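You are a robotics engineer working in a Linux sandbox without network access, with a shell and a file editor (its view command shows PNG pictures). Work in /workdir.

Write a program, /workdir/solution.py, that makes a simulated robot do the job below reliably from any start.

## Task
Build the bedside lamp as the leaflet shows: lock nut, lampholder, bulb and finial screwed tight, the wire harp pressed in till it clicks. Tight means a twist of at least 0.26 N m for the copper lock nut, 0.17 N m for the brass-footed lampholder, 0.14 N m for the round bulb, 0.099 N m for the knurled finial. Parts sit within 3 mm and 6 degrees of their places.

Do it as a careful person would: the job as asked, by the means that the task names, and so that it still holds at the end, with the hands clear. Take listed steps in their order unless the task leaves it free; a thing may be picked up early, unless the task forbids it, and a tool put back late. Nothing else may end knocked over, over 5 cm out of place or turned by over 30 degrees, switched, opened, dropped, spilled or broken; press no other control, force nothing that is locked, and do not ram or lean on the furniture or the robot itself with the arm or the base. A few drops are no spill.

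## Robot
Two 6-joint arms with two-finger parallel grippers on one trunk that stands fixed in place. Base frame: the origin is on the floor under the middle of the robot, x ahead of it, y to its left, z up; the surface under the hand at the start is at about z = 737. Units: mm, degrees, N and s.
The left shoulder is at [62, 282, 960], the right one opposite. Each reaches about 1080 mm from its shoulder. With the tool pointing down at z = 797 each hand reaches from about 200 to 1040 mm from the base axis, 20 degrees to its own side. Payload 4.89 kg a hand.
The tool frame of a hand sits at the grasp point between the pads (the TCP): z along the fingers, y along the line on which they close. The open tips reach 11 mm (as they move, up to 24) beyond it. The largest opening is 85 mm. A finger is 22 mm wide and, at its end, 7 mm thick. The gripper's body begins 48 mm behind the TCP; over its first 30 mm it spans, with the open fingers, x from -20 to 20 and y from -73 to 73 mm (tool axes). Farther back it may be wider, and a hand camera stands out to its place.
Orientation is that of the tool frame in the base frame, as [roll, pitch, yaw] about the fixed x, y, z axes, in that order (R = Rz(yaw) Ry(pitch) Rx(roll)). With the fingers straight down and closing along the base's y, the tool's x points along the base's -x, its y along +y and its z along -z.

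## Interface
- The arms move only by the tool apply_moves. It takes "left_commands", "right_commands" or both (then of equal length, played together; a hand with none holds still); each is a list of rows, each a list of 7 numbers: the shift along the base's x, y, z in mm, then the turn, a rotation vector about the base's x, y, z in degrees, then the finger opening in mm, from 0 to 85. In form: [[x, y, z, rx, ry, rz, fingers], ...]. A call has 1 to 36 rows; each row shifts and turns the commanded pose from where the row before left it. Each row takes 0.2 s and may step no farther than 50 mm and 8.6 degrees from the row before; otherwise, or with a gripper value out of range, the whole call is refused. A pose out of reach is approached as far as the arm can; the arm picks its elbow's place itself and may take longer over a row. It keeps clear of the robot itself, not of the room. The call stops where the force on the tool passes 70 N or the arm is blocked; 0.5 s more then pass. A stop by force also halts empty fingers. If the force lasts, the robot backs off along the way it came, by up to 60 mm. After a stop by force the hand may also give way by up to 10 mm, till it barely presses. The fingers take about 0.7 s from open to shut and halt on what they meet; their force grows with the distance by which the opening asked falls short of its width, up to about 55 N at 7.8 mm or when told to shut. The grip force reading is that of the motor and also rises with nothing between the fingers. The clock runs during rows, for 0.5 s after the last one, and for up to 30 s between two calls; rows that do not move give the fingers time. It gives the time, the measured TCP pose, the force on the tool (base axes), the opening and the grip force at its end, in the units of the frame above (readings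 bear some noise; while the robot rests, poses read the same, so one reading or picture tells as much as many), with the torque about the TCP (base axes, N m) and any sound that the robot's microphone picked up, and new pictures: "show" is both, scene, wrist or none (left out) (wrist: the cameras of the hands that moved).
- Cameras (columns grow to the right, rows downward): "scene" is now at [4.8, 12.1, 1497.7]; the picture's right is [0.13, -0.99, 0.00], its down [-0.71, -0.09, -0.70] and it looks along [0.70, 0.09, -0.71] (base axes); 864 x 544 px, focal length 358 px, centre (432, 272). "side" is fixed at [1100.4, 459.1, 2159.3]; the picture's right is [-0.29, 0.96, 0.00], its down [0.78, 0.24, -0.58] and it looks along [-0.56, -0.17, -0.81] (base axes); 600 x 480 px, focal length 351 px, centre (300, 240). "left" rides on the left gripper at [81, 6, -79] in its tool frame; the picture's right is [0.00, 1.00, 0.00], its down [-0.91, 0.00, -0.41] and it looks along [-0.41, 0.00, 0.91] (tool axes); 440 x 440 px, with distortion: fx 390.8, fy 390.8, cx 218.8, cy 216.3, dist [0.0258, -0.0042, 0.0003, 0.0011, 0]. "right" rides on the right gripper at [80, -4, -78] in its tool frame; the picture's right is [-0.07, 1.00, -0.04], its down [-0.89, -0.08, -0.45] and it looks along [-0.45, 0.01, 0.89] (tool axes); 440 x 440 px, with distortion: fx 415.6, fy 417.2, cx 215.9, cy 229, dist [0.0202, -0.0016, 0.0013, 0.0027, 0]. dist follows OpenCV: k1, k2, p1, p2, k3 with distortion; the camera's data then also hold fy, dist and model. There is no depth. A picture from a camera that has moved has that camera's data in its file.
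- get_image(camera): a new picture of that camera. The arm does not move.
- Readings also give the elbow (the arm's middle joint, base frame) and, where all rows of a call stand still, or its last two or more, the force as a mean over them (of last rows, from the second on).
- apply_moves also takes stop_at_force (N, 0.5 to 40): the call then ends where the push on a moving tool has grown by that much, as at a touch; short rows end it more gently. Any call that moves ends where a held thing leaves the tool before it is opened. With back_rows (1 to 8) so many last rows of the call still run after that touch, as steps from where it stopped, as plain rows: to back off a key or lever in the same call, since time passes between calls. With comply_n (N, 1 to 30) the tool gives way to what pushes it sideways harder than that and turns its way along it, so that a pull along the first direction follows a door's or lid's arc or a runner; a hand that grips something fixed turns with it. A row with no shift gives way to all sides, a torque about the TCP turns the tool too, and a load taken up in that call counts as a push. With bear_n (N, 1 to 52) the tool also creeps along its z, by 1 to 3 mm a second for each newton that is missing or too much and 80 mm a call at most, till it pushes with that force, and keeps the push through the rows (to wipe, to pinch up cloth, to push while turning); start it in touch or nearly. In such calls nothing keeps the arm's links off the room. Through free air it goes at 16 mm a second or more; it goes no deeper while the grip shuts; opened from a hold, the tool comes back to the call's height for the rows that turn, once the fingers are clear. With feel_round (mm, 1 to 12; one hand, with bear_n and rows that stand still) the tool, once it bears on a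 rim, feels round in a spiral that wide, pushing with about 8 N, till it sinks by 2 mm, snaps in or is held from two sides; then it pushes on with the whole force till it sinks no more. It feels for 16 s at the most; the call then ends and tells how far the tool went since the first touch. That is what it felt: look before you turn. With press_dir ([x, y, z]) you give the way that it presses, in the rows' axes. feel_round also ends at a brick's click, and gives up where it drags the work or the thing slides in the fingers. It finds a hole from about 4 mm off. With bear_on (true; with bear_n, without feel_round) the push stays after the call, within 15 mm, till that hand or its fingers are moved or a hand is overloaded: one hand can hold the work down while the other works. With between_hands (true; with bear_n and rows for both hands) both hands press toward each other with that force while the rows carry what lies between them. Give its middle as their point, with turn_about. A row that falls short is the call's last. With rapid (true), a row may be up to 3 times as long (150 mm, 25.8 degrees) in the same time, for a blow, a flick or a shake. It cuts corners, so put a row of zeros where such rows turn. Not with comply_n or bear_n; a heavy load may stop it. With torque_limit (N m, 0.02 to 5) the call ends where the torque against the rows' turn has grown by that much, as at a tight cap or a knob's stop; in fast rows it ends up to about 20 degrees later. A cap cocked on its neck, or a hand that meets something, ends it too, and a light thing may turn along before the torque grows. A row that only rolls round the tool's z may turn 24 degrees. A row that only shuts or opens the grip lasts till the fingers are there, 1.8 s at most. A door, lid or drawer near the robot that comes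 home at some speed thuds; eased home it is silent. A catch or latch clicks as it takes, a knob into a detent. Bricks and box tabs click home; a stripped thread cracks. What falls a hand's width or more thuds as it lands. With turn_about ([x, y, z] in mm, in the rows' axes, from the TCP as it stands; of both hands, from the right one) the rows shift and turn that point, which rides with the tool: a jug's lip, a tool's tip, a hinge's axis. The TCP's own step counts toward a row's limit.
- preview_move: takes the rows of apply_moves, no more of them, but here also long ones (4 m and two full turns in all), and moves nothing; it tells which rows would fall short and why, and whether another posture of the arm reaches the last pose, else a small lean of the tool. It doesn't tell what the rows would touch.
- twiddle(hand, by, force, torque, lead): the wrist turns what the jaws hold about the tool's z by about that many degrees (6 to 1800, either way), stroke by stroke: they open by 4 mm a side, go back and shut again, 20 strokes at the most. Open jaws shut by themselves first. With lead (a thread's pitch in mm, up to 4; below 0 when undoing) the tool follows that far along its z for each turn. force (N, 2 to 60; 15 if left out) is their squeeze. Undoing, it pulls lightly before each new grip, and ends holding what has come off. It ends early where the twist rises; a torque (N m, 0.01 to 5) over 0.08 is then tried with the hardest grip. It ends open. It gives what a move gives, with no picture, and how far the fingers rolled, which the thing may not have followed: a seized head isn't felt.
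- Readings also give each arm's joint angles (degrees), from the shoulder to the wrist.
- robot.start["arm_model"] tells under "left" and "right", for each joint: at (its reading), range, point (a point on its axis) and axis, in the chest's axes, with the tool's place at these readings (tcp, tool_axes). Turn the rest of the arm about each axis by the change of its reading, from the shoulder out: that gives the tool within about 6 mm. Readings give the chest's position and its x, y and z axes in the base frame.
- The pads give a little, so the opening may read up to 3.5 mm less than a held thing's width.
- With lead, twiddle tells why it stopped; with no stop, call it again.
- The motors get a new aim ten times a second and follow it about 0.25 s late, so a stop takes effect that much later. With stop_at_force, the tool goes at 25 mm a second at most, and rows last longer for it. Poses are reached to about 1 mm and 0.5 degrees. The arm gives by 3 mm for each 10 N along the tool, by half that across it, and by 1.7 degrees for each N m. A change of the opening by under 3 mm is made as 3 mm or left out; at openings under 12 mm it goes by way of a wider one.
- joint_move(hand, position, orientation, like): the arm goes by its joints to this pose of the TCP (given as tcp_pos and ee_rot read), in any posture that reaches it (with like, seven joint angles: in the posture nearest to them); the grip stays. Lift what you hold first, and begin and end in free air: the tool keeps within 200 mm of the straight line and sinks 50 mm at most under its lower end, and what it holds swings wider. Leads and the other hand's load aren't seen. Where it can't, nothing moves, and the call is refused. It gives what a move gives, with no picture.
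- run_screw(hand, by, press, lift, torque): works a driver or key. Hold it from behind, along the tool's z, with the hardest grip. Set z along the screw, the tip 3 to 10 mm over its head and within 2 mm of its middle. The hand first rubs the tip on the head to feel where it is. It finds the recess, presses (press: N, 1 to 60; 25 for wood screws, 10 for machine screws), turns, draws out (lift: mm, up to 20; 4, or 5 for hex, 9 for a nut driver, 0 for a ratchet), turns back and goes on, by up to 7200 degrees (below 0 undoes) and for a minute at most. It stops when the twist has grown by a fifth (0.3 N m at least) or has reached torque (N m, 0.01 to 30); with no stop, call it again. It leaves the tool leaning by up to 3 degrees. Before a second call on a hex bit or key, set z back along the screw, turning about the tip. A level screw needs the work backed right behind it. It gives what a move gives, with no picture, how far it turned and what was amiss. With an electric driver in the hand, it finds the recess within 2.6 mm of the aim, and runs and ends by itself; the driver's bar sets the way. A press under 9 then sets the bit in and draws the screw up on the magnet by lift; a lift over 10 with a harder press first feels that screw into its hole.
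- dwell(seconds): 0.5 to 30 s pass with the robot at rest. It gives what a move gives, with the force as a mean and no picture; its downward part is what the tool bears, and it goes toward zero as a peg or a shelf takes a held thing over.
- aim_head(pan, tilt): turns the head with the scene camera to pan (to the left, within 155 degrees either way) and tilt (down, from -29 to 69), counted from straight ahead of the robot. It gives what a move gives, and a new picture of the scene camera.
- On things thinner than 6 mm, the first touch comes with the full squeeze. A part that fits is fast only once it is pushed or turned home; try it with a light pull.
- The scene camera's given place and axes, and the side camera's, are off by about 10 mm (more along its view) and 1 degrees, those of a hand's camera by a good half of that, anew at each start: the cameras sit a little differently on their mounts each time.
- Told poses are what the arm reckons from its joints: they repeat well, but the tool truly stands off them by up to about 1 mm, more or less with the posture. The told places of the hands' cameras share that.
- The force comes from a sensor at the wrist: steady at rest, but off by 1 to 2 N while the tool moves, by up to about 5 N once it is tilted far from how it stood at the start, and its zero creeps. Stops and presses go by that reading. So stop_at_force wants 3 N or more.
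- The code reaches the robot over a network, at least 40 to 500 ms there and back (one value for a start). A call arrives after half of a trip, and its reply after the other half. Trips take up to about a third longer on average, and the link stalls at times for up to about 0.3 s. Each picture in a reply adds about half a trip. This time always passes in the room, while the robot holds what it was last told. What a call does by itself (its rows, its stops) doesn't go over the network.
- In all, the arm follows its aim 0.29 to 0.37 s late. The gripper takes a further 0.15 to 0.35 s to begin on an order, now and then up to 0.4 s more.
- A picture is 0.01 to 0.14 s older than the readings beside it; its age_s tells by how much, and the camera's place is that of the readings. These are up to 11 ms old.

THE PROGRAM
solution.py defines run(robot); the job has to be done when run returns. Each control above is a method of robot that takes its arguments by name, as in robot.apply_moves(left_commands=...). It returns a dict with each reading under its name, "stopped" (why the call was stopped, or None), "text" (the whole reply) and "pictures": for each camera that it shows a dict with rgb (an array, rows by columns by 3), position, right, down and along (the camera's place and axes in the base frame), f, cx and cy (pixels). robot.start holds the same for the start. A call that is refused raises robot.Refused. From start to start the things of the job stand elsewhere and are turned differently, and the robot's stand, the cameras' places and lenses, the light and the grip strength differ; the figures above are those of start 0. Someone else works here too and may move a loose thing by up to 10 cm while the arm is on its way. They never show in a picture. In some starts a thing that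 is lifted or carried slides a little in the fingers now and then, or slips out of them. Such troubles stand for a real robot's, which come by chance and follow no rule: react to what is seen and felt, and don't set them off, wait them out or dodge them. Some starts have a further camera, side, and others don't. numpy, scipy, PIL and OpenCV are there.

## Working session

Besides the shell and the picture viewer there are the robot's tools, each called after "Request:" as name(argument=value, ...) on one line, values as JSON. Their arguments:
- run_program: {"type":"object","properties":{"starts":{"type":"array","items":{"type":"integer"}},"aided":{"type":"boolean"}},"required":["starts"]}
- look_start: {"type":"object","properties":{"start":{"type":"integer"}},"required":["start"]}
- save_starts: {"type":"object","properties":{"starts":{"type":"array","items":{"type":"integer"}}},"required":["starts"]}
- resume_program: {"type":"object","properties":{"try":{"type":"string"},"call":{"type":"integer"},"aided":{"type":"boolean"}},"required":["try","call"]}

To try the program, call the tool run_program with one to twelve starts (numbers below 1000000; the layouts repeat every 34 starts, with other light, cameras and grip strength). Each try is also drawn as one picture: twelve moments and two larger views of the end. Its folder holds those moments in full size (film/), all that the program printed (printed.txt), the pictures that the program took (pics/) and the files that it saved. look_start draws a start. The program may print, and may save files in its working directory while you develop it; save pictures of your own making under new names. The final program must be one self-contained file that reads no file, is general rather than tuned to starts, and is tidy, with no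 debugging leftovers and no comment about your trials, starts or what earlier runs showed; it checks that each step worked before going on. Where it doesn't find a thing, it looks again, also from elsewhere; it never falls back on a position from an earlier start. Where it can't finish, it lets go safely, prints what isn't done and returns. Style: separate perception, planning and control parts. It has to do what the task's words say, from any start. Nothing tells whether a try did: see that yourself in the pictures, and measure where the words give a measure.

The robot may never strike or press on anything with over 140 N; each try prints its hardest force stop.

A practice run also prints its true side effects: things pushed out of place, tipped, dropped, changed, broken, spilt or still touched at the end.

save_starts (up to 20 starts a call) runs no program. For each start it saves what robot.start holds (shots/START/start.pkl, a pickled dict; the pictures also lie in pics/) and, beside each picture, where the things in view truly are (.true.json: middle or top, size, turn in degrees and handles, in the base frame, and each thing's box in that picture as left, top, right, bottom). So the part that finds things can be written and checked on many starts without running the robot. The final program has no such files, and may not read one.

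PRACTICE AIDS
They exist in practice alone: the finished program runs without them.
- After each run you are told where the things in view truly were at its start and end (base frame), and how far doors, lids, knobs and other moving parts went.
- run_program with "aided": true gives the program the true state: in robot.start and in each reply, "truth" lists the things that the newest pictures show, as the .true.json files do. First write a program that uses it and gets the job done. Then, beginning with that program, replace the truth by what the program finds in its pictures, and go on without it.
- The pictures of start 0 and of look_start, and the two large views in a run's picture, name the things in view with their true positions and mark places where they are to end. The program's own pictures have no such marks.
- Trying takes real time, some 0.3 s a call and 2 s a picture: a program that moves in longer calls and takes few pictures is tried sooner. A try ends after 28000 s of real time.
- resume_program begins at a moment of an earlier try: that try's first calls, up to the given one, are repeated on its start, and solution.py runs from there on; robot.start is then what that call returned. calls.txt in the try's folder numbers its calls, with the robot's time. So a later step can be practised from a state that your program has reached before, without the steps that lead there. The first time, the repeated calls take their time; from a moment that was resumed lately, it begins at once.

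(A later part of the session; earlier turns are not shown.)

Request:
run_program(starts=[45,47,48,49,50,51,52,53,54], aided=true)

```text
start 45: the program ran to its end; ended at 1766 s after 777 calls; force stops 0; side effects: none; picture: runs/025_start45/film.png
truly, at the start (base frame, mm): round lamp foot middle [885.0, 60.0, 836.0], turned -73.0 degrees; brass foot cup middle [721.0, 106.0, 744.0], turned -85.0 degrees; maple barrel middle [675.0, 202.0, 752.0], turned 84.0 degrees; brass ring middle [809.0, -201.0, 742.0], turned -24.0 degrees; glazed ball middle [701.0, 297.0, 760.0], turned 127.0 degrees; brass ring middle [949.0, -188.0, 742.0], turned 42.0 degrees; walnut cone middle [1059.0, -239.0, 751.0], turned 120.0 degrees; black neck sleeve middle [765.0, 288.0, 745.0], turned -57.0 degrees; harp saddle middle [661.0, 40.0, 746.0], turned -58.0 degrees; linen shade middle [898.0, 285.0, 787.0], turned -109.0 degrees; copper lock nut middle [739.0, -29.0, 743.0], turned -87.0 degrees; brass-footed lampholder middle [960.0, -86.0, 754.0], turned 99.0 degrees; round bulb middle [668.0, -178.0, 756.0], turned -161.0 degrees; wire harp middle [901.0, -107.0, 811.0], turned -91.0 degrees; knurled finial middle [631.0, -150.0, 746.0], turned 154.0 degrees; lantern pane middle [652.0, 505.0, 798.0], turned -91.0 degrees
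truly, at the end (base frame, mm): round lamp foot middle [757.0, 150.0, 836.0], turned -76.0 degrees; brass foot cup middle [757.0, 150.0, 767.0], turned -13.0 degrees; maple barrel middle [758.0, 149.0, 787.0], turned 81.0 degrees; glazed ball middle [757.0, 149.0, 832.0], turned 124.0 degrees; walnut cone middle [757.0, 150.0, 877.0], turned 132.0 degrees; black neck sleeve middle [758.0, 149.0, 897.0], turned -76.0 degrees; harp saddle middle [757.0, 149.0, 913.0], turned 26.0 degrees; linen shade middle [757.0, 150.0, 995.0], turned -6.0 degrees; brass-footed lampholder middle [757.0, 150.0, 947.0], turned -180.0 degrees; round bulb middle [757.0, 150.0, 987.0], turned -47.0 degrees; wire harp middle [757.0, 149.0, 977.0], turned 27.0 degrees; knurled finial middle [757.0, 149.0, 1053.0], turned -109.0 degrees; lantern pane middle [652.0, 505.0, 798.0], turned -91.0 degrees; copper roof middle [516.0, 526.0, 767.0], turned -121.0 degrees; lantern pane middle [697.0, 505.0, 798.0], turned -91.0 degrees; roof ball middle [598.0, 596.0, 751.0], turned 45.0 degrees
The nut is tight at 0.55 N m.
The lampholder is tight at 0.80 N m.
The bulb is tight at 0.36 N m.
The finial is tight at 0.28 N m.
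The lamp is built.
calls 777 clock 1766 cpu 139

start 47: the program ran to its end; ended at 1415 s after 693 calls; force stops 0; side effects: cl harp is still touched; picture: runs/025_start47/film.png
truly, at the start (base frame, mm): round lamp foot middle [834.0, 36.0, 829.0], turned 172.0 degrees; brass foot cup middle [822.0, 152.0, 746.0], turned -20.0 degrees; maple barrel middle [713.0, 196.0, 754.0], turned 89.0 degrees; brass ring middle [628.0, 288.0, 744.0], turned -28.0 degrees; glazed ball middle [663.0, -218.0, 761.0], turned 149.0 degrees; brass ring middle [798.0, -180.0, 744.0], turned -155.0 degrees; walnut cone middle [957.0, -98.0, 753.0], turned -82.0 degrees; black neck sleeve middle [844.0, 243.0, 747.0], turned -18.0 degrees; harp saddle middle [890.0, 179.0, 748.0], turned 127.0 degrees; linen shade middle [871.0, 399.0, 785.0], turned -95.0 degrees; copper lock nut middle [728.0, 314.0, 745.0], turned 23.0 degrees; brass-footed lampholder middle [691.0, 15.0, 755.0], turned 131.0 degrees; round bulb middle [673.0, -164.0, 757.0], turned -146.0 degrees; wire harp middle [880.0, -110.0, 807.0], turned -92.0 degrees; knurled finial middle [947.0, 21.0, 748.0], turned -131.0 degrees; lantern pane middle [639.0, 511.0, 804.0], turned -92.0 degrees
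truly, at the end (base frame, mm): round lamp foot middle [667.0, 161.0, 829.0], turned 169.0 degrees; brass foot cup middle [667.0, 161.0, 767.0], turned 37.0 degrees; maple barrel middle [666.0, 162.0, 785.0], turned 76.0 degrees; glazed ball middle [667.0, 161.0, 826.0], turned 101.0 degrees; walnut cone middle [667.0, 161.0, 866.0], turned -146.0 degrees; harp saddle middle [667.0, 161.0, 898.0], turned -154.0 degrees; linen shade middle [871.0, 399.0, 785.0], turned -95.0 degrees; brass-footed lampholder middle [667.0, 161.0, 930.0], turned -92.0 degrees; round bulb middle [667.0, 161.0, 965.0], turned -74.0 degrees; wire harp middle [415.0, 460.0, 1049.0], turned -91.0 degrees; knurled finial middle [947.0, 21.0, 748.0], turned -131.0 degrees; lantern pane middle [639.0, 511.0, 804.0], turned -92.0 degrees; copper roof middle [526.0, 486.0, 773.0], turned -87.0 degrees; lantern pane middle [687.0, 509.0, 804.0], turned -92.0 degrees; roof ball middle [520.0, 636.0, 755.0], turned 81.0 degrees; lantern pane middle [729.0, 508.0, 804.0], turned -92.0 degrees
The nut is tight at 0.53 N m.
The lampholder is tight at 0.59 N m.
The bulb is tight at 0.34 N m.
Snag: the lamp is not where it was.
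Snag: stopped in row 13 (right hand): the held thing left the tool; the commanded pose is now the measured one.
Snag: the lamp is not where it was.
Snag: the left hand has no free way.
Snag: the left hand has no free way.
Snag: the left hand has no free way.
Snag: the left hand has no free way.
Snag: the left hand has no free way.
Snag: the left hand has no free way.
Snag: the left hand has no free way.
Snag: the left hand has no free way.
Snag: the left hand has no free way.
Not done: harp, shade, finial.
calls 693 clock 1415 cpu 160

start 48: the program ran to its end; ended at 1344 s after 682 calls; force stops 0; side effects: cl harp is still touched; picture: runs/025_start48/film.png
truly, at the start (base frame, mm): round lamp foot middle [834.0, 189.0, 837.0], turned -72.0 degrees; brass foot cup middle [725.0, -70.0, 748.0], turned 116.0 degrees; maple barrel middle [693.0, 239.0, 756.0], turned 64.0 degrees; brass ring middle [683.0, -31.0, 746.0], turned -163.0 degrees; glazed ball middle [841.0, -168.0, 764.0], turned 79.0 degrees; brass ring middle [963.0, 119.0, 746.0], turned -51.0 degrees; walnut cone middle [842.0, 81.0, 755.0], turned 67.0 degrees; black neck sleeve middle [754.0, 283.0, 749.0], turned 74.0 degrees; harp saddle middle [810.0, -28.0, 750.0], turned -62.0 degrees; linen shade middle [868.0, 396.0, 790.0], turned 106.0 degrees; copper lock nut middle [715.0, 58.0, 747.0], turned -64.0 degrees; brass-footed lampholder middle [638.0, 368.0, 757.0], turned 27.0 degrees; round bulb middle [749.0, -71.0, 768.0], turned 11.0 degrees; wire harp middle [914.0, -28.0, 813.0], turned -86.0 degrees; knurled finial middle [968.0, 41.0, 750.0], turned -167.0 degrees; lantern pane middle [603.0, 560.0, 810.0], turned -86.0 degrees
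truly, at the end (base frame, mm): round lamp foot middle [743.0, 253.0, 837.0], turned -78.0 degrees; brass foot cup middle [744.0, 253.0, 770.0], turned 139.0 degrees; maple barrel middle [743.0, 253.0, 790.0], turned 89.0 degrees; brass ring middle [744.0, 254.0, 808.0], turned -154.0 degrees; glazed ball middle [743.0, 254.0, 834.0], turned 92.0 degrees; brass ring middle [744.0, 253.0, 859.0], turned 18.0 degrees; walnut cone middle [743.0, 253.0, 876.0], turned 25.0 degrees; black neck sleeve middle [743.0, 254.0, 896.0], turned 67.0 degrees; harp saddle middle [744.0, 253.0, 911.0], turned 41.0 degrees; linen shade middle [868.0, 396.0, 790.0], turned 106.0 degrees; copper lock nut middle [743.0, 253.0, 917.0], turned 49.0 degrees; brass-footed lampholder middle [743.0, 253.0, 945.0], turned -157.0 degrees; round bulb middle [743.0, 253.0, 983.0], turned 142.0 degrees; wire harp middle [708.0, 263.0, 1206.0], turned -138.0 degrees; knurled finial middle [968.0, 41.0, 750.0], turned -167.0 degrees; lantern pane middle [603.0, 560.0, 810.0], turned -86.0 degrees
The nut is tight at 0.37 N m.
Snag: stopped in row 7 (left hand): the held thing left the tool; the commanded pose is now the measured one.
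The lampholder is tight at 0.47 N m.
Snag: the bulb is not where it was.
Snag: the bulb is not where it was.
The bulb is tight at 0.32 N m.
Snag: the lamp is not where it was.
Snag: the right hand has no free way.
Snag: the right hand has no free way.
Snag: the right hand has no free way.
Snag: the right hand has no free way.
Snag: the right hand has no free way.
Snag: the right hand has no free way.
Snag: the right hand has no free way.
Snag: the right hand has no free way.
Snag: the right hand has no free way.
Snag: out of reach.
Snag: out of reach.
Snag: the right hand has no free way.
Snag: the right hand has no free way.
Snag: the right hand has no free way.
Not done: harp, shade, finial.
calls 682 clock 1344 cpu 141

start 49: the program ran to its end; ended at 1893 s after 950 calls; force stops 0; side effects: none; picture: runs/025_start49/film.png
truly, at the start (base frame, mm): round lamp foot middle [821.0, 115.0, 828.0], turned -90.0 degrees; brass foot cup middle [713.0, 284.0, 739.0], turned -20.0 degrees; maple barrel middle [729.0, 392.0, 747.0], turned 111.0 degrees; brass ring middle [692.0, -133.0, 737.0], turned 140.0 degrees; glazed ball middle [617.0, 293.0, 755.0], turned 30.0 degrees; brass ring middle [730.0, -199.0, 737.0], turned 124.0 degrees; walnut cone middle [940.0, 136.0, 746.0], turned 46.0 degrees; black neck sleeve middle [637.0, 412.0, 740.0], turned 105.0 degrees; harp saddle middle [652.0, 143.0, 741.0], turned -128.0 degrees; linen shade middle [874.0, 357.0, 781.0], turned 174.0 degrees; copper lock nut middle [722.0, 122.0, 738.0], turned 108.0 degrees; brass-footed lampholder middle [800.0, -73.0, 749.0], turned -62.0 degrees; round bulb middle [827.0, -196.0, 750.0], turned -127.0 degrees; wire harp middle [887.0, -43.0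, 805.0], turned -88.0 degrees; knurled finial middle [631.0, 18.0, 741.0], turned 120.0 degrees; lantern pane middle [601.0, 557.0, 800.0], turned -88.0 degrees
truly, at the end (base frame, mm): round lamp foot middle [730.0, -74.0, 828.0], turned -92.0 degrees; brass foot cup middle [731.0, -75.0, 761.0], turned -23.0 degrees; maple barrel middle [731.0, -74.0, 781.0], turned 17.0 degrees; glazed ball middle [730.0, -75.0, 825.0], turned 15.0 degrees; walnut cone middle [730.0, -75.0, 868.0], turned 10.0 degrees; linen shade middle [730.0, -74.0, 984.0], turned -147.0 degrees; round bulb middle [730.0, -74.0, 976.0], turned 99.0 degrees; knurled finial middle [730.0, -75.0, 1041.0], turned -134.0 degrees; lantern pane middle [601.0, 557.0, 800.0], turned -88.0 degrees; lantern pane middle [652.0, 559.0, 800.0], turned -88.0 degrees; lantern pane middle [697.0, 561.0, 800.0], turned -88.0 degrees; copper roof middle [473.0, 622.0, 765.0], turned -56.0 degrees; lantern pane middle [742.0, 562.0, 800.0], turned -88.0 degrees; roof ball middle [563.0, 715.0, 747.0], turned 97.0 degrees
The nut is tight at 0.67 N m.
The lampholder is tight at 0.88 N m.
Snag: the bulb does not sit in its place.
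The bulb is tight at 0.42 N m.
Snag: stopped in row 8 (left hand): the held thing left the tool; the commanded pose is now the measured one.
Snag: stopped in row 13 (left hand): the held thing left the tool; the commanded pose is now the measured one.
The finial is tight at 0.28 N m.
The lamp is built.
calls 950 clock 1893 cpu 171

start 50: the program ran to its end; ended at 1344 s after 709 calls; force stops 0; side effects: none; picture: runs/025_start50/film.png
truly, at the start (base frame, mm): round lamp foot middle [888.0, 266.0, 837.0], turned 73.0 degrees; brass foot cup middle [631.0, 151.0, 751.0], turned -47.0 degrees; maple barrel middle [627.0, 449.0, 759.0], turned -173.0 degrees; brass ring middle [662.0, 206.0, 749.0], turned 112.0 degrees; glazed ball middle [642.0, 349.0, 766.0], turned -120.0 degrees; brass ring middle [818.0, -39.0, 749.0], turned -134.0 degrees; walnut cone middle [708.0, 249.0, 758.0], turned 19.0 degrees; black neck sleeve middle [760.0, 354.0, 752.0], turned 27.0 degrees; harp saddle middle [679.0, 29.0, 753.0], turned -58.0 degrees; linen shade middle [859.0, 497.0, 792.0], turned -165.0 degrees; copper lock nut middle [972.0, -75.0, 750.0], turned 42.0 degrees; brass-footed lampholder middle [828.0, 34.0, 760.0], turned -103.0 degrees; round bulb middle [714.0, -86.0, 762.0], turned -78.0 degrees; wire harp middle [885.0, 31.0, 814.0], turned -86.0 degrees; knurled finial middle [765.0, 79.0, 753.0], turned -84.0 degrees; lantern pane middle [577.0, 620.0, 811.0], turned -86.0 degrees
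truly, at the end (base frame, mm): round lamp foot middle [655.0, 195.0, 837.0], turned 64.0 degrees; brass foot cup middle [655.0, 195.0, 772.0], turned -69.0 degrees; maple barrel middle [655.0, 195.0, 792.0], turned 118.0 degrees; brass ring middle [654.0, 195.0, 809.0], turned 73.0 degrees; glazed ball middle [655.0, 195.0, 834.0], turned -174.0 degrees; brass ring middle [655.0, 196.0, 859.0], turned 157.0 degrees; walnut cone middle [655.0, 196.0, 876.0], turned 9.0 degrees; black neck sleeve middle [655.0, 195.0, 895.0], turned 2.0 degrees; harp saddle middle [655.0, 195.0, 910.0], turned -25.0 degrees; linen shade middle [655.0, 195.0, 987.0], turned -120.0 degrees; copper lock nut middle [655.0, 195.0, 916.0], turned 118.0 degrees; brass-footed lampholder middle [655.0, 195.0, 942.0], turned 162.0 degrees; round bulb middle [655.0, 195.0, 979.0], turned -44.0 degrees; wire harp middle [655.0, 195.0, 970.0], turned -25.0 degrees; knurled finial middle [655.0, 195.0, 1042.0], turned -11.0 degrees; lantern pane middle [577.0, 620.0, 811.0], turned -86.0 degrees
The nut is tight at 0.51 N m.
The lampholder is tight at 0.37 N m.
The bulb is tight at 0.38 N m.
Snag: the finial is not where it was.
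The finial is tight at 0.26 N m.
The lamp is built.
calls 709 clock 1344 cpu 120

start 51: the program ran to its end; ended at 2110 s after 1266 calls; force stops 0; side effects: none; picture: runs/025_start51/film.png
truly, at the start (base frame, mm): round lamp foot middle [822.0, 147.0, 825.0], turned -43.0 degrees; brass foot cup middle [689.0, 35.0, 740.0], turned 102.0 degrees; maple barrel middle [807.0, 4.0, 748.0], turned -101.0 degrees; brass ring middle [769.0, 338.0, 739.0], turned 165.0 degrees; glazed ball middle [647.0, 220.0, 756.0], turned 13.0 degrees; brass ring middle [639.0, 7.0, 739.0], turned -119.0 degrees; walnut cone middle [774.0, -90.0, 747.0], turned -2.0 degrees; black neck sleeve middle [697.0, 190.0, 741.0], turned 147.0 degrees; harp saddle middle [927.0, 173.0, 742.0], turned 116.0 degrees; linen shade middle [884.0, 348.0, 780.0], turned -11.0 degrees; copper lock nut middle [735.0, -117.0, 740.0], turned -46.0 degrees; brass-footed lampholder middle [827.0, -105.0, 750.0], turned 66.0 degrees; round bulb middle [679.0, -122.0, 751.0], turned -103.0 degrees; wire harp middle [907.0, -67.0, 803.0], turned -89.0 degrees; knurled finial middle [947.0, -17.0, 742.0], turned -89.0 degrees; lantern pane middle [633.0, 538.0, 798.0], turned -89.0 degrees
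truly, at the end (base frame, mm): round lamp foot middle [730.0, 89.0, 825.0], turned -93.0 degrees; brass foot cup middle [730.0, 88.0, 761.0], turned 53.0 degrees; maple barrel middle [730.0, 89.0, 780.0], turned -134.0 degrees; glazed ball middle [730.0, 89.0, 822.0], turned -7.0 degrees; walnut cone middle [730.0, 88.0, 863.0], turned -22.0 degrees; harp saddle middle [730.0, 88.0, 896.0], turned -22.0 degrees; linen shade middle [730.0, 88.0, 972.0], turned -2.0 degrees; brass-footed lampholder middle [730.0, 89.0, 928.0], turned 157.0 degrees; round bulb middle [730.0, 89.0, 964.0], turned 78.0 degrees; wire harp middle [730.0, 88.0, 956.0], turned -22.0 degrees; knurled finial middle [730.0, 88.0, 1026.0], turned -73.0 degrees; lantern pane middle [633.0, 538.0, 798.0], turned -89.0 degrees; copper roof middle [500.0, 560.0, 764.0], turned -135.0 degrees; lantern pane middle [681.0, 539.0, 798.0], turned -89.0 degrees; lantern pane middle [717.0, 540.0, 798.0], turned -89.0 degrees; roof ball middle [601.0, 648.0, 748.0], turned 99.0 degrees
Snag: the nut does not get tight.
The nut is tight at 0.34 N m.
The lampholder is tight at 0.55 N m.
The bulb is tight at 0.53 N m.
The finial is tight at 0.26 N m.
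The lamp is built.
calls 1266 clock 2110 cpu 112

start 52: the program ran to its end; ended at 2174 s after 996 calls; force stops 0; side effects: none; picture: runs/025_start52/film.png
truly, at the start (base frame, mm): round lamp foot middle [902.0, 127.0, 821.0], turned -77.0 degrees; brass foot cup middle [762.0, 122.0, 738.0], turned -84.0 degrees; maple barrel middle [749.0, 213.0, 745.0], turned 156.0 degrees; brass ring middle [687.0, 31.0, 736.0], turned 4.0 degrees; glazed ball middle [689.0, 172.0, 753.0], turned 140.0 degrees; brass ring middle [852.0, 1.0, 736.0], turned 17.0 degrees; walnut cone middle [691.0, 325.0, 744.0], turned 68.0 degrees; black neck sleeve middle [943.0, 0.0, 739.0], turned -155.0 degrees; harp saddle middle [710.0, -161.0, 740.0], turned 55.0 degrees; linen shade middle [842.0, 324.0, 777.0], turned 167.0 degrees; copper lock nut middle [678.0, 405.0, 737.0], turned -149.0 degrees; brass-footed lampholder middle [661.0, -89.0, 747.0], turned 50.0 degrees; round bulb middle [785.0, -58.0, 748.0], turned 157.0 degrees; wire harp middle [909.0, -33.0, 799.0], turned -87.0 degrees; knurled finial middle [773.0, 5.0, 739.0], turned 50.0 degrees; lantern pane middle [615.0, 562.0, 793.0], turned -87.0 degrees
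truly, at the end (base frame, mm): round lamp foot middle [708.0, 126.0, 821.0], turned -80.0 degrees; brass foot cup middle [709.0, 126.0, 758.0], turned -90.0 degrees; maple barrel middle [709.0, 126.0, 777.0], turned 153.0 degrees; glazed ball middle [708.0, 126.0, 818.0], turned 136.0 degrees; walnut cone middle [709.0, 126.0, 858.0], turned 50.0 degrees; linen shade middle [708.0, 127.0, 966.0], turned 93.0 degrees; brass-footed lampholder middle [708.0, 126.0, 923.0], turned 109.0 degrees; round bulb middle [708.0, 126.0, 958.0], turned 76.0 degrees; wire harp middle [709.0, 126.0, 950.0], turned -156.0 degrees; knurled finial middle [709.0, 126.0, 1019.0], turned -16.0 degrees; lantern pane middle [615.0, 562.0, 793.0], turned -87.0 degrees; lantern pane middle [661.0, 565.0, 793.0], turned -87.0 degrees; copper roof middle [509.0, 602.0, 763.0], turned -104.0 degrees; lantern pane middle [696.0, 567.0, 793.0], turned -87.0 degrees; lantern pane middle [742.0, 570.0, 793.0], turned -87.0 degrees; roof ball middle [523.0, 706.0, 746.0], turned 49.0 degrees
The nut is tight at 0.40 N m.
The lampholder is tight at 0.52 N m.
The bulb is tight at 0.47 N m.
Snag: the lamp is not where it was.
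Snag: the lamp is not where it was.
Snag: the lamp is not where it was.
Snag: the lamp is not where it was.
The finial is tight at 0.25 N m.
The lamp is built.
calls 996 clock 2174 cpu 167

start 53: the program ran to its end; ended at 2962 s after 1570 calls; force stops 0; side effects: none; picture: runs/025_start53/film.png
truly, at the start (base frame, mm): round lamp foot middle [887.0, 48.0, 842.0], turned 114.0 degrees; brass foot cup middle [657.0, 80.0, 753.0], turned -15.0 degrees; maple barrel middle [746.0, -106.0, 761.0], turned -3.0 degrees; brass ring middle [711.0, 189.0, 751.0], turned -55.0 degrees; glazed ball middle [699.0, 315.0, 769.0], turned 137.0 degrees; brass ring middle [772.0, 132.0, 751.0], turned 75.0 degrees; walnut cone middle [819.0, -110.0, 760.0], turned -29.0 degrees; black neck sleeve middle [756.0, 317.0, 754.0], turned 35.0 degrees; harp saddle middle [829.0, -229.0, 755.0], turned -49.0 degrees; linen shade middle [886.0, 289.0, 795.0], turned -83.0 degrees; copper lock nut middle [631.0, 158.0, 752.0], turned -137.0 degrees; brass-footed lampholder middle [744.0, -31.0, 762.0], turned 172.0 degrees; round bulb middle [628.0, -211.0, 764.0], turned -174.0 degrees; wire harp middle [897.0, -98.0, 818.0], turned -90.0 degrees; knurled finial middle [639.0, -130.0, 755.0], turned 17.0 degrees; lantern pane middle [642.0, 514.0, 810.0], turned -90.0 degrees
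truly, at the end (base frame, mm): round lamp foot middle [887.0, 48.0, 842.0], turned 114.0 degrees; brass foot cup middle [657.0, 80.0, 753.0], turned -15.0 degrees; maple barrel middle [746.0, -106.0, 761.0], turned -3.0 degrees; brass ring middle [711.0, 189.0, 751.0], turned -55.0 degrees; glazed ball middle [699.0, 315.0, 769.0], turned 137.0 degrees; brass ring middle [772.0, 132.0, 751.0], turned 75.0 degrees; walnut cone middle [819.0, -110.0, 760.0], turned -29.0 degrees; black neck sleeve middle [756.0, 317.0, 754.0], turned 35.0 degrees; harp saddle middle [829.0, -229.0, 755.0], turned -49.0 degrees; linen shade middle [886.0, 289.0, 795.0], turned -83.0 degrees; copper lock nut middle [631.0, 158.0, 752.0], turned -137.0 degrees; brass-footed lampholder middle [744.0, -31.0, 762.0], turned 172.0 degrees; round bulb middle [628.0, -211.0, 764.0], turned -174.0 degrees; wire harp middle [897.0, -98.0, 818.0], turned -90.0 degrees; knurled finial middle [639.0, -130.0, 755.0], turned 17.0 degrees; lantern pane middle [642.0, 514.0, 810.0], turned -90.0 degrees
Snag: the sleeve is not to be seen.
Snag: the sleeve is not to be seen.
Snag: the sleeve is not to be seen.
Snag: the sleeve is not to be seen.
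Snag: the sleeve is not to be seen.
Snag: the sleeve is not to be seen.
Snag: the sleeve is not to be seen.
Snag: the sleeve is not to be seen.
Snag: the sleeve is not to be seen.
Not done: cup, barrel, ring, ball, ring, cone, sleeve, saddle, nut, lampholder, bulb, harp, shade, finial.
calls 1570 clock 2962 cpu 667

start 54: the program ran to its end; ended at 2479 s after 1188 calls; force stops 0; side effects: cl bulb broken; cl bulb was dropped, not set down; picture: runs/025_start54/film.png
truly, at the start (base frame, mm): round lamp foot middle [885.0, 146.0, 839.0], turned 177.0 degrees; brass foot cup middle [727.0, 172.0, 750.0], turned 30.0 degrees; maple barrel middle [876.0, 44.0, 758.0], turned -161.0 degrees; brass ring middle [685.0, -113.0, 748.0], turned -93.0 degrees; glazed ball middle [712.0, 376.0, 766.0], turned -57.0 degrees; brass ring middle [718.0, -29.0, 748.0], turned 83.0 degrees; walnut cone middle [1052.0, -154.0, 757.0], turned -86.0 degrees; black neck sleeve middle [990.0, 70.0, 751.0], turned 157.0 degrees; harp saddle middle [808.0, -125.0, 752.0], turned -60.0 degrees; linen shade middle [934.0, 324.0, 792.0], turned 105.0 degrees; copper lock nut middle [725.0, 241.0, 749.0], turned 53.0 degrees; brass-footed lampholder middle [649.0, 46.0, 759.0], turned -61.0 degrees; round bulb middle [896.0, -94.0, 761.0], turned -115.0 degrees; wire harp middle [945.0, -75.0, 815.0], turned -88.0 degrees; knurled finial middle [871.0, -224.0, 752.0], turned -9.0 degrees; lantern pane middle [663.0, 527.0, 811.0], turned -88.0 degrees
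truly, at the end (base frame, mm): round lamp foot middle [761.0, 145.0, 839.0], turned 176.0 degrees; brass foot cup middle [761.0, 145.0, 772.0], turned 14.0 degrees; maple barrel middle [760.0, 145.0, 792.0], turned -88.0 degrees; glazed ball middle [760.0, 145.0, 836.0], turned -58.0 degrees; walnut cone middle [761.0, 145.0, 879.0], turned -108.0 degrees; harp saddle middle [761.0, 145.0, 914.0], turned 28.0 degrees; linen shade middle [934.0, 324.0, 792.0], turned 105.0 degrees; copper lock nut middle [761.0, 145.0, 920.0], turned 34.0 degrees; brass-footed lampholder middle [761.0, 145.0, 947.0], turned 101.0 degrees; round bulb middle [-8798.0, 2274.0, -59990.0], turned -23.0 degrees; wire harp middle [945.0, -75.0, 815.0], turned -88.0 degrees; knurled finial middle [871.0, -224.0, 752.0], turned -9.0 degrees; lantern pane middle [663.0, 527.0, 811.0], turned -88.0 degrees; copper roof middle [542.0, 526.0, 774.0], turned -92.0 degrees; lantern pane middle [714.0, 528.0, 811.0], turned -88.0 degrees; roof ball middle [568.0, 636.0, 758.0], turned 90.0 degrees
The nut is tight at 0.53 N m.
The lampholder is tight at 0.55 N m.
Snag: the hand met something above the bulb.
Snag: the hand met something above the bulb.
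Snag: the hand met something above the bulb.
Snag: the bulb does not sit in its place.
Snag: the bulb is not to be seen.
Snag: the bulb is not to be seen.
Snag: the bulb is not to be seen.
Snag: the bulb is not to be seen.
Snag: the bulb is not to be seen.
Not done: bulb, harp, shade, finial.
calls 1188 clock 2479 cpu 360
```

```bash
cd /workdir; cat dev/lg.sh; for r in 47 48 52; do echo == $r; n=$(ls runs/025_start$r/state*harp* | head -1 | grep -o 'state[0-9]*' | tr -d 'state' | sed 's/^0*//'); W=150 dev/lg.sh 025_start$r $n 2000 | grep -v "< look\|> sweep\|plan_part\|sight_resting" | cut -c1-160 | head -36; done
```

```text
#!/bin/sh
# lg.sh RUN LO HI [a]   (a: with moves)
awk -v lo=$2 -v hi=$3 '$1+0>=lo && $1+0<=hi && $1~/^[0-9]/' /workdir/runs/$1/log.txt | grep -v '< look' | if [ "$4" = a ]; then cat; else grep -Ev '^[0-9]+ [0-9]+ +[lr] ?[0-9]+ d\[[^S]*N *$'; fi | sed -E 's/^([0-9]+) [0-9]+ +/\1 /; s/ \([0-4]\.[0-9]s\)//; s/force on the tool changed.*/touch/' | cut -c1-${W:-190}
== 47
502 < find_on_lamp 0.55 over seat 0.8 bulb mid[666.7 160 966] tilt0.1 dir30 ERR[-0.3 -1 1] Ttilt0 Tyaw-74.0
502 > build =========== harp
502 > sight_saddle 
509 < track foot backing 0.47 hue 0.66 moved[-0.1 0.1 0.6] turned[0 0 0]
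509 < locate_lamp 0.47 moved[-0.1 0.1 0.6] foot mid[667.1 159.9 869.8] tilt0.0 dir30 ERR[0.1 -1.1 40.8] Ttilt0 Tyaw169.0
509 < turn_to_saddle 30.0 -> 25.9 true [-154.0]
509 > take right harp tool [875.3 -115 872.9] ax[26.9 25.2 -43.9] yaw-136.8 lean41 cost5 held[77.2 0 101.4]
513 < track harp backing 0.64 hue 0.77 moved[-0.6 0.2 -0.2] turned[0 0 -0.3]
517 > put_on 
521 < track harp backing 0.48 hue 0.59 moved[6.9 1.2 2.2] turned[-2.2 -2.1 -1.4]
521 < sight_load harp mid[656.4 211.1 1081] tilt2.3 dir-152 ERR[-1.6 2.1 3] Ttilt1 Tyaw-154.0
521 < track foot backing 0.00 hue 0.00 moved[0 0 0] turned[0 0 0]
521 < locate_lamp 0.00 moved[0 0 0] foot mid[667.1 159.9 869.8] tilt0.0 dir26 ERR[0.1 -1.1 40.8] Ttilt0 Tyaw169.0
521 !!SNAG in put_on the lamp is not where it was
521 > put_back 
525 < track harp backing 0.71 hue 0.72 moved[-1.1 -1 2.5] turned[2.4 1.3 1.7]
525 < sight_load harp mid[880.7 -109.9 845.7] tilt2.3 dir-95 ERR[-1.3 -0.9 2.7] Ttilt3 Tyaw-95.0
525 > enter [877.8 -109.3 770.5] ax[1.4 0 57.3] yaw-92.1
528 r11 d[0 0 -9 0 0 0] g0.0 stop4 -> [877.6 -113.4 906.5] F[0.3 0 -0.1] Tz0.04 w16.4 74.5N STOP:row 6 (right touch
531 r11 d[0 0 -9 0 0 0] g0.0 stop4 -> [878.6 -113.2 906.5] F[0.7 0.1 -0.5] Tz0.07 w16.4 74.4N STOP:row 6 (right touch
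534 r11 d[0 0 -9 0 0 0] g0.0 stop4 -> [878.1 -110.8 906.6] F[0.1 0.1 -0.3] Tz0.04 w16.4 74.8N STOP:row 6 (right touch
537 r11 d[0 0 -9 0 0 0] g0.0 stop4 -> [877.4 -111.2 906.6] F[0.7 -0.1 -0.5] Tz0.06 w16.4 74.8N STOP:row 6 (right touch
540 < enter at [-1.8 -0.9 -6.1]
542 r12 d[0 0 -21.5 0 0 0] g0.0 stop4 -> [876.2 -113.5 880.6] F[0.4 -0.3 0.1] Tz0.05 w16.4 74.9N STOP:row 11 (right touch
542 < lower over 1.3
545 < track harp backing 0.60 hue 0.79 moved[1.1 0.1 -0.1] turned[-0 -0 -0]
545 > check_lamp 
552 < track foot backing 0.51 hue 0.62 moved[0.4 0.5 0.5] turned[0 0 0]
552 < locate_lamp 0.51 moved[0.4 0.5 0.5] foot mid[667.5 160.4 870.3] tilt0.0 dir26 ERR[0.5 -0.6 41.3] Ttilt0 Tyaw169.0
552 < turn_to_saddle 25.9 -> 25.9 true [-154.0]
552 < find_on_lamp None
552 > build =========== harp
552 > sight_saddle 
559 < track foot backing 0.57 hue 0.62 moved[-0.3 -0.4 -0.6] turned[0 0 0]
559 < locate_lamp 0.57 moved[-0.3 -0.4 -0.6] foot mid[667.2 160 869.7] tilt0.0 dir26 ERR[0.2 -1 40.7] Ttilt0 Tyaw169.0
559 < turn_to_saddle 25.9 -> 25.9 true [-154.0]
== 48
640 < find_on_lamp 0.69 over seat 2.1 bulb mid[743.3 253.8 983.5] tilt0.1 dir44 ERR[0.3 0.8 0.5] Ttilt0 Tyaw142.0
640 > build =========== harp
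640 > sight_saddle 
647 < track foot backing 0.55 hue 0.68 moved[-0.3 -0.4 1.7] turned[0 0 0]
647 < locate_lamp 0.55 moved[-0.3 -0.4 1.7] foot mid[743.5 253.6 880.6] tilt0.0 dir44 ERR[0.5 0.6 43.6] Ttilt0 Tyaw-78.0
647 < turn_to_saddle 44.5 -> 41.6 true [41.0]
647 > take right harp tool [907.2 -36.2 880.3] ax[30.6 35.6 -32.9] yaw-130.7 lean56 cost7 held[103.1 0 85.3]
651 < track harp backing 0.70 hue 0.69 moved[0.8 1.4 0.1] turned[0 -0 0.9]
655 > put_on 
659 < track harp backing 0.77 hue 0.66 moved[0.4 0.1 0.1] turned[-0.1 0.8 1.1]
659 < sight_load harp mid[719.3 280.8 1110.2] tilt1.3 dir-139 ERR[0.3 0.8 1.2] Ttilt1 Tyaw-140.0
659 < track foot backing 0.00 hue 0.00 moved[0 0 0] turned[0 0 0]
659 < locate_lamp 0.00 moved[0 0 0] foot mid[743.5 253.6 880.6] tilt0.0 dir42 ERR[0.5 0.6 43.6] Ttilt0 Tyaw-78.0
659 !!SNAG in put_on the lamp is not where it was
659 > put_back 
661 !!SNAG in put_back the right hand has no free way
661 > put_back 
663 !!SNAG in put_back the right hand has no free way
663 > put_back 
665 !!SNAG in put_back the right hand has no free way
665 > put_back 
667 !!SNAG in put_back the right hand has no free way
667 > put_back 
669 !!SNAG in put_back the right hand has no free way
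669 > put_back 
671 !!SNAG in put_back the right hand has no free way
671 > put_back 
673 !!SNAG in put_back the right hand has no free way
673 > put_back 
675 !!SNAG in put_back the right hand has no free way
675 > withdraw 
675 > put_back 
677 !!SNAG in put_back the right hand has no free way
677 > put_back 
679 r13 d[0 0 12 0 0 0] g0.0 stop4 -> [696.4 263 1265.8] F[2.5 1.4 -0.7] Tz-0.17 w17.6 35.6N right hand out of reach, approached as far as the arm can
679 !!SNAG in put_back out of reach
== 52
568 < find_on_lamp 0.59 over seat 0.1 bulb mid[708.2 125.5 957.6] tilt0.0 dir30 ERR[0.2 -0.5 -0.4] Ttilt0 Tyaw77.0
568 > build =========== harp
568 > sight_saddle 
575 < track foot backing 0.55 hue 0.73 moved[0.2 0.2 0.9] turned[0 0 0]
575 < locate_lamp 0.55 moved[0.2 0.2 0.9] foot mid[708.5 125.9 861.8] tilt0.0 dir30 ERR[0.5 -0.1 40.8] Ttilt0 Tyaw-79.0
575 < turn_to_saddle 29.8 -> 26.6 true [27.0]
575 > take right harp tool [905.6 -39.4 865] ax[24.5 27.5 -43.9] yaw-131.7 lean41 cost5 held[77.7 0 101.9]
579 < track harp backing 0.71 hue 0.85 moved[0 0.9 -0.1] turned[-0 0 0]
583 > put_on 
587 < track harp backing 0.75 hue 0.70 moved[1.5 -0.1 1] turned[-0.2 -0.1 0.3]
587 < sight_load harp mid[697.9 175 1078] tilt0.7 dir-154 ERR[0.9 0 1] Ttilt1 Tyaw-154.0
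587 < track foot backing 0.00 hue 0.00 moved[0 0 0] turned[0 0 0]
587 < locate_lamp 0.00 moved[0 0 0] foot mid[708.5 125.9 861.8] tilt0.0 dir27 ERR[0.5 -0.1 40.8] Ttilt0 Tyaw-79.0
587 !!SNAG in put_on the lamp is not where it was
587 > put_back 
591 < track harp backing 0.76 hue 0.80 moved[-0 -0 0.3] turned[0.2 -0.1 0]
591 < sight_load harp mid[910.9 -33 837.7] tilt1.1 dir-87 ERR[0.9 -0 0.7] Ttilt1 Tyaw-87.0
591 > enter [908.8 -34.2 761.8] ax[1.3 0.1 57.3] yaw-86.8
593 r11 d[0 0 -9 0 0 0] g0.0 stop4 -> [907 -39.1 892.4] F[1.2 -0.9 2.1] Tz0.14 w16.4 40.1N STOP:row 8 (right touch
597 r11 d[0 0 -9 0 0 0] g0.0 stop4 -> [908.2 -39.8 892.4] F[1.1 -0.6 2] Tz0.09 w16.4 39.5N STOP:row 8 (right touch
600 r11 d[0 0 -9 0 0 0] g0.0 stop4 -> [907.9 -37.9 892.4] F[1.4 -0.9 1.8] Tz0.13 w16.4 40.3N STOP:row 8 (right touch
603 < enter at [-1.1 1.3 -5.6]
605 r12 d[0 0 -22 0 0 0] g0.0 stop4 -> [905.4 -38.4 866.4] F[1.3 -0.9 2.1] Tz0.25 w16.4 40.3N STOP:row 12 (right touch
605 < lower over -0.0
608 < track harp backing 0.68 hue 0.85 moved[0.3 -0.1 0] turned[0 0 -0.2]
608 > check_lamp 
615 < track foot backing 0.53 hue 0.67 moved[0.2 0.2 0.1] turned[0 0 0]
615 < locate_lamp 0.53 moved[0.2 0.2 0.1] foot mid[708.7 126.1 861.8] tilt0.0 dir27 ERR[0.7 0.1 40.8] Ttilt0 Tyaw-79.0
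615 < turn_to_saddle 26.6 -> 26.8 true [27.0]
615 < find_on_lamp None
615 > build =========== harp
615 > sight_saddle 
621 < track foot backing 0.62 hue 0.71 moved[-0.2 -0.2 -0.1] turned[0 0 0]
621 < locate_lamp 0.62 moved[-0.2 -0.2 -0.1] foot mid[708.6 125.9 861.7] tilt0.0 dir27 ERR[0.6 -0.1 40.7] Ttilt0 Tyaw-79.0
621 < turn_to_saddle 26.8 -> 26.5 true [27.0]
621 > take right harp tool [905.1 -38.7 864.5] ax[24.6 27.4 -43.9] yaw-132.0 lean41 cost5 held[77.5 0 102]
```

```bash
cd /workdir && for r in 45 49 50 51 52; do echo == $r; n=$(grep "> press_till_click" runs/025_start$r/log.txt | head -1 | cut -d' ' -f1); grep "take .* harp" runs/025_start$r/log.txt | tail -1 | cut -c1-130; W=150 dev/lg.sh 025_start$r $((n-9)) $((n+14)) | grep -v "< look\|> sweep\|plan_part\|sight_resting\|track\|shade\|put_on" | cut -c1-160 | head -16; done; echo; W=150 dev/lg.sh 025_start47 560 700 | grep -v "< look\|> sweep\|plan_part\|track" | cut -c1-170 | head -50
```

```text
== 45
616 1399 > take right harp tool [897.7 -101.8 881.8] ax[25.7 -26.4 -43.9] yaw134.3 lean41 cost4 held[84.5 -0 110]
628 < sight_load harp mid[710.4 140 1116.1] tilt0.9 dir27 ERR[0.4 1 1.1] Ttilt1 Tyaw28.0
628 < locate_lamp 0.74 moved[-0 0.5 -0.1] foot mid[757.1 149.1 880.4] tilt0.0 dir27 ERR[0.1 0.1 44.4] Ttilt0 Tyaw-76.0
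631 < sight_load harp mid[757 149.5 1000.7] tilt0.2 dir27 ERR[-0 0.5 0.7] Ttilt1 Tyaw27.0
631 < locate_lamp 0.60 moved[-0.3 -0.3 0.1] foot mid[756.8 148.8 880.5] tilt0.0 dir27 ERR[-0.2 -0.2 44.5] Ttilt0 Tyaw-76.0
631 > enter [756.8 148.8 921.2] ax[0 0 57.3] yaw26.6
633 < enter at [0.2 0.4 -4.8]
633 > press_till_click 
644 r 3 d[-0.1 0 -1.2 0 0 0] g0.0 -> [754 141.4 1048.1] F[-0.9 -3.3 8.7] Tz-0.07 w18.4 84.0N heard: snap
645 < press_till_click True
== 49
666 1321 > take right harp tool [883.4 -48.4 873.8] ax[25.2 26.9 -43.9] yaw-133.1 lean41 cost6 held[83.2 0 107.8]
677 < sight_load harp mid[734.4 -25.8 1102.6] tilt0.4 dir-172 ERR[-0.6 0.2 0.6] Ttilt0 Tyaw-172.0
677 < locate_lamp 0.72 moved[0.1 -0.2 0.2] foot mid[730.2 -74.8 871.9] tilt0.0 dir9 ERR[0.2 -0.8 43.9] Ttilt0 Tyaw-92.0
680 < sight_load harp mid[730.5 -76.4 984.4] tilt1.3 dir-170 ERR[0.5 -0.4 1.4] Ttilt1 Tyaw-170.0
680 < locate_lamp 0.56 moved[-0.2 0.1 0.3] foot mid[730 -74.8 872.2] tilt0.0 dir9 ERR[0 -0.8 44.2] Ttilt0 Tyaw-92.0
680 > enter [730 -74.8 912] ax[0 0 57.3] yaw-170.9
682 < enter at [-1.1 -0.5 -4.9]
682 > press_till_click 
689 r 3 d[0.3 -0.2 -1.3 0 0 0] g0.0 -> [723.4 -69.6 1042] F[-1.2 -1.6 4.4] Tz0.39 w17.6 90.4N heard: snap
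690 < press_till_click True
693 < find_on_lamp 0.67 over seat 0.0 harp mid[729.8 -74.3 967.8] tilt0.5 dir9 ERR[-1.2 0.7 1.8] Ttilt0 Tyaw-171.0
== 50
535 1009 > take right harp tool [881.6 25 880.7] ax[24.1 27.9 -43.9] yaw-130.8 lean41 cost4 held[79.7 0 105.2]
547 < sight_load harp mid[623.7 157.8 1103] tilt0.8 dir-27 ERR[-0.3 -0.2 1] Ttilt0 Tyaw-27.0
547 < locate_lamp 0.72 moved[-0.6 -1.3 0.1] foot mid[654.8 194.7 878.6] tilt0.0 dir155 ERR[-0.2 -0.3 41.6] Ttilt0 Tyaw64.0
550 < sight_load harp mid[654.8 194 991.5] tilt0.5 dir-25 ERR[-0.2 -0 0.5] Ttilt1 Tyaw-25.0
550 < locate_lamp 0.58 moved[-0 -0.2 -0.2] foot mid[654.8 194.5 878.4] tilt0.0 dir155 ERR[-0.2 -0.5 41.4] Ttilt0 Tyaw64.0
550 > enter [654.8 194.5 916.7] ax[0 0 57.3] yaw-25.3
552 < enter at [0.1 0 -3.9]
552 > press_till_click 
559 r 3 d[-0.1 0.2 -1.3 0 0 0] g0.0 -> [657.6 189.3 1038.3] F[1.5 -0.9 0.9] Tz0.06 w17.3 55.0N heard: snap
560 < press_till_click True
563 < find_on_lamp 0.58 over seat -0.3 harp mid[654.8 194.7 970.2] tilt0.2 dir155 ERR[-0.2 -0.3 0.2] Ttilt0 Tyaw-25.0
== 51
1093 1738 > take right harp tool [902.6 -61.9 869.9] ax[23.8 -22.7 -46.9] yaw136.4 lean36 cost9 held[70.8 -0 110.2]
1106 < sight_load harp mid[690.2 116.4 1085.7] tilt0.9 dir-21 ERR[0.2 1.4 0.7] Ttilt1 Tyaw-21.0
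1106 < locate_lamp 0.61 moved[-0.2 1.5 0] foot mid[729.8 89.7 865] tilt0.0 dir-22 ERR[-0.2 0.7 40] Ttilt0 Tyaw-93.0
1109 < sight_load harp mid[729.8 89.7 976.5] tilt0.6 dir-22 ERR[-0.2 0.7 0.5] Ttilt0 Tyaw-22.0
1109 < locate_lamp 0.51 moved[-0.3 -0.1 0.4] foot mid[729.5 89.6 865.4] tilt0.0 dir-22 ERR[-0.5 0.6 40.4] Ttilt0 Tyaw-93.0
1109 > enter [729.5 89.6 902.9] ax[0 0 57.3] yaw-22.0
1111 < enter at [-0.2 0.3 -4.2]
1111 > press_till_click 
1118 r 3 d[0.4 0.2 -1.4 0 0 0] g0.0 -> [725.1 86.7 1023.5] F[-3 -1.8 2.5] Tz0.02 w16.8 31.8N heard: snap
1119 < press_till_click True
1122 < find_on_lamp 0.60 over seat 0.7 harp mid[728.8 88.7 956.3] tilt0.9 dir-21 ERR[-1.2 0.7 0.3] Ttilt0 Tyaw-21.0
== 52
764 1702 > take right harp tool [906.9 -38.2 865.5] ax[21.7 24.7 -46.9] yaw-131.3 lean36 cost7 held[69.5 0 108.6]
775 < sight_load harp mid[697.7 174.3 1077.8] tilt1.0 dir-154 ERR[0.7 0.3 0.8] Ttilt1 Tyaw-154.0
775 < locate_lamp 0.66 moved[-0.1 -0.2 0.2] foot mid[708.4 125.7 861.9] tilt0.0 dir27 ERR[0.4 -0.3 40.9] Ttilt0 Tyaw-79.0
778 < sight_load harp mid[708.9 125.8 970.3] tilt0.2 dir-153 ERR[0.9 -0.2 1.3] Ttilt0 Tyaw-153.0
778 < locate_lamp 0.50 moved[0.2 0.1 -0.2] foot mid[708.7 125.8 861.7] tilt0.0 dir27 ERR[0.7 -0.2 40.7] Ttilt0 Tyaw-79.0
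778 > enter [708.7 125.8 898.6] ax[0 0 57.3] yaw-153.4
780 < enter at [0.1 0.1 -5.5]
780 > press_till_click 
787 r 3 d[0.3 0 -1.4 0 0 0] g0.0 -> [703.6 128 1017.4] F[-3.2 -3.4 4.6] Tz0.21 w16.8 39.6N heard: snap
788 < press_till_click True
791 < find_on_lamp 0.61 over seat 0.5 harp mid[709 126.1 951] tilt0.1 dir26 ERR[0 0.1 1] Ttilt0 Tyaw-154.0

562 < sight_resting harp mid[879.2 -109.7 809.6] tilt1.5 dir-92 ERR[-0.8 -0.7 2.6] Ttilt2 Tyaw-92.0
566 > put_on 
567 r22 d[-252.4 245.2 231.7 0.2 -1.1 -61.8] g0.0 -> [767.9 -10.1 1043.8] F[0.1 0.6 -0.9] Tz-0.01 w0.0 59.8N STOP:row 13 (right held thing left the to
567 !!SNAG in put_on stopped in row 13 (right hand): the held thing left the tool; the commanded pose is now the measured one
567 > put_back 
608 < sight_resting shade mid[871.9 398.6 785.9] tilt0.0 dir25 ERR[0.9 -0.4 0.9] Ttilt0 Tyaw-95.0
608 < sight_resting finial mid[947.4 21.2 748.9] tilt100.0 dir139 ERR[0.4 0.2 0.9] Ttilt100 Tyaw-131.0
608 > build =========== harp
615 < find harp 0.03 harp mid[939.8 119.2 747.9] tilt85.5 dir118 ERR[0.8 -3.8 1.9] Ttilt86 Tyaw31.0
615 < find harp 0.03 harp mid[939.8 119.2 747.9] tilt85.5 dir118 ERR[0.8 -3.8 1.9] Ttilt86 Tyaw31.0
654 < find harp 0.45 harp mid[938.9 123.6 747.8] tilt86.9 dir120 ERR[-0.1 0.6 1.8] Ttilt86 Tyaw31.0 (12.2s)
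654 > sight_saddle 
660 < locate_lamp 0.57 moved[0.1 0.1 -0.1] foot mid[667.3 160.1 869.6] tilt0.0 dir26 ERR[0.3 -0.9 40.6] Ttilt0 Tyaw169.0
660 < turn_to_saddle 25.9 -> 26.0 true [-154.0]
660 > take left harp tool [903 185.4 769.2] ax[7.5 -12.8 -55.3] yaw-59.8 lean72 cost61 held[123.6 0 58.8]
664 < sight_resting harp mid[939.5 124.5 747.7] tilt86.8 dir121 ERR[0.5 1.5 1.7] Ttilt86 Tyaw31.0
668 > put_on 
673 < sight_load harp mid[703.9 177.5 1085.9] tilt0.7 dir25 ERR[-0.1 -0.5 1.9] Ttilt1 Tyaw-155.0
673 < locate_lamp 0.00 moved[0 0 0] foot mid[667.3 160.1 869.6] tilt0.0 dir26 ERR[0.3 -0.9 40.6] Ttilt0 Tyaw169.0
673 !!SNAG in put_on the lamp is not where it was
673 > put_back 
675 !!SNAG in put_back the left hand has no free way
675 > put_back 
677 !!SNAG in put_back the left hand has no free way
677 > put_back 
679 !!SNAG in put_back the left hand has no free way
679 > put_back 
681 !!SNAG in put_back the left hand has no free way
681 > put_back 
683 !!SNAG in put_back the left hand has no free way
683 > put_back 
685 !!SNAG in put_back the left hand has no free way
685 > withdraw 
685 > put_back 
687 !!SNAG in put_back the left hand has no free way
687 > put_back 
689 !!SNAG in put_back the left hand has no free way
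689 > put_back 
691 !!SNAG in put_back the left hand has no free way
```

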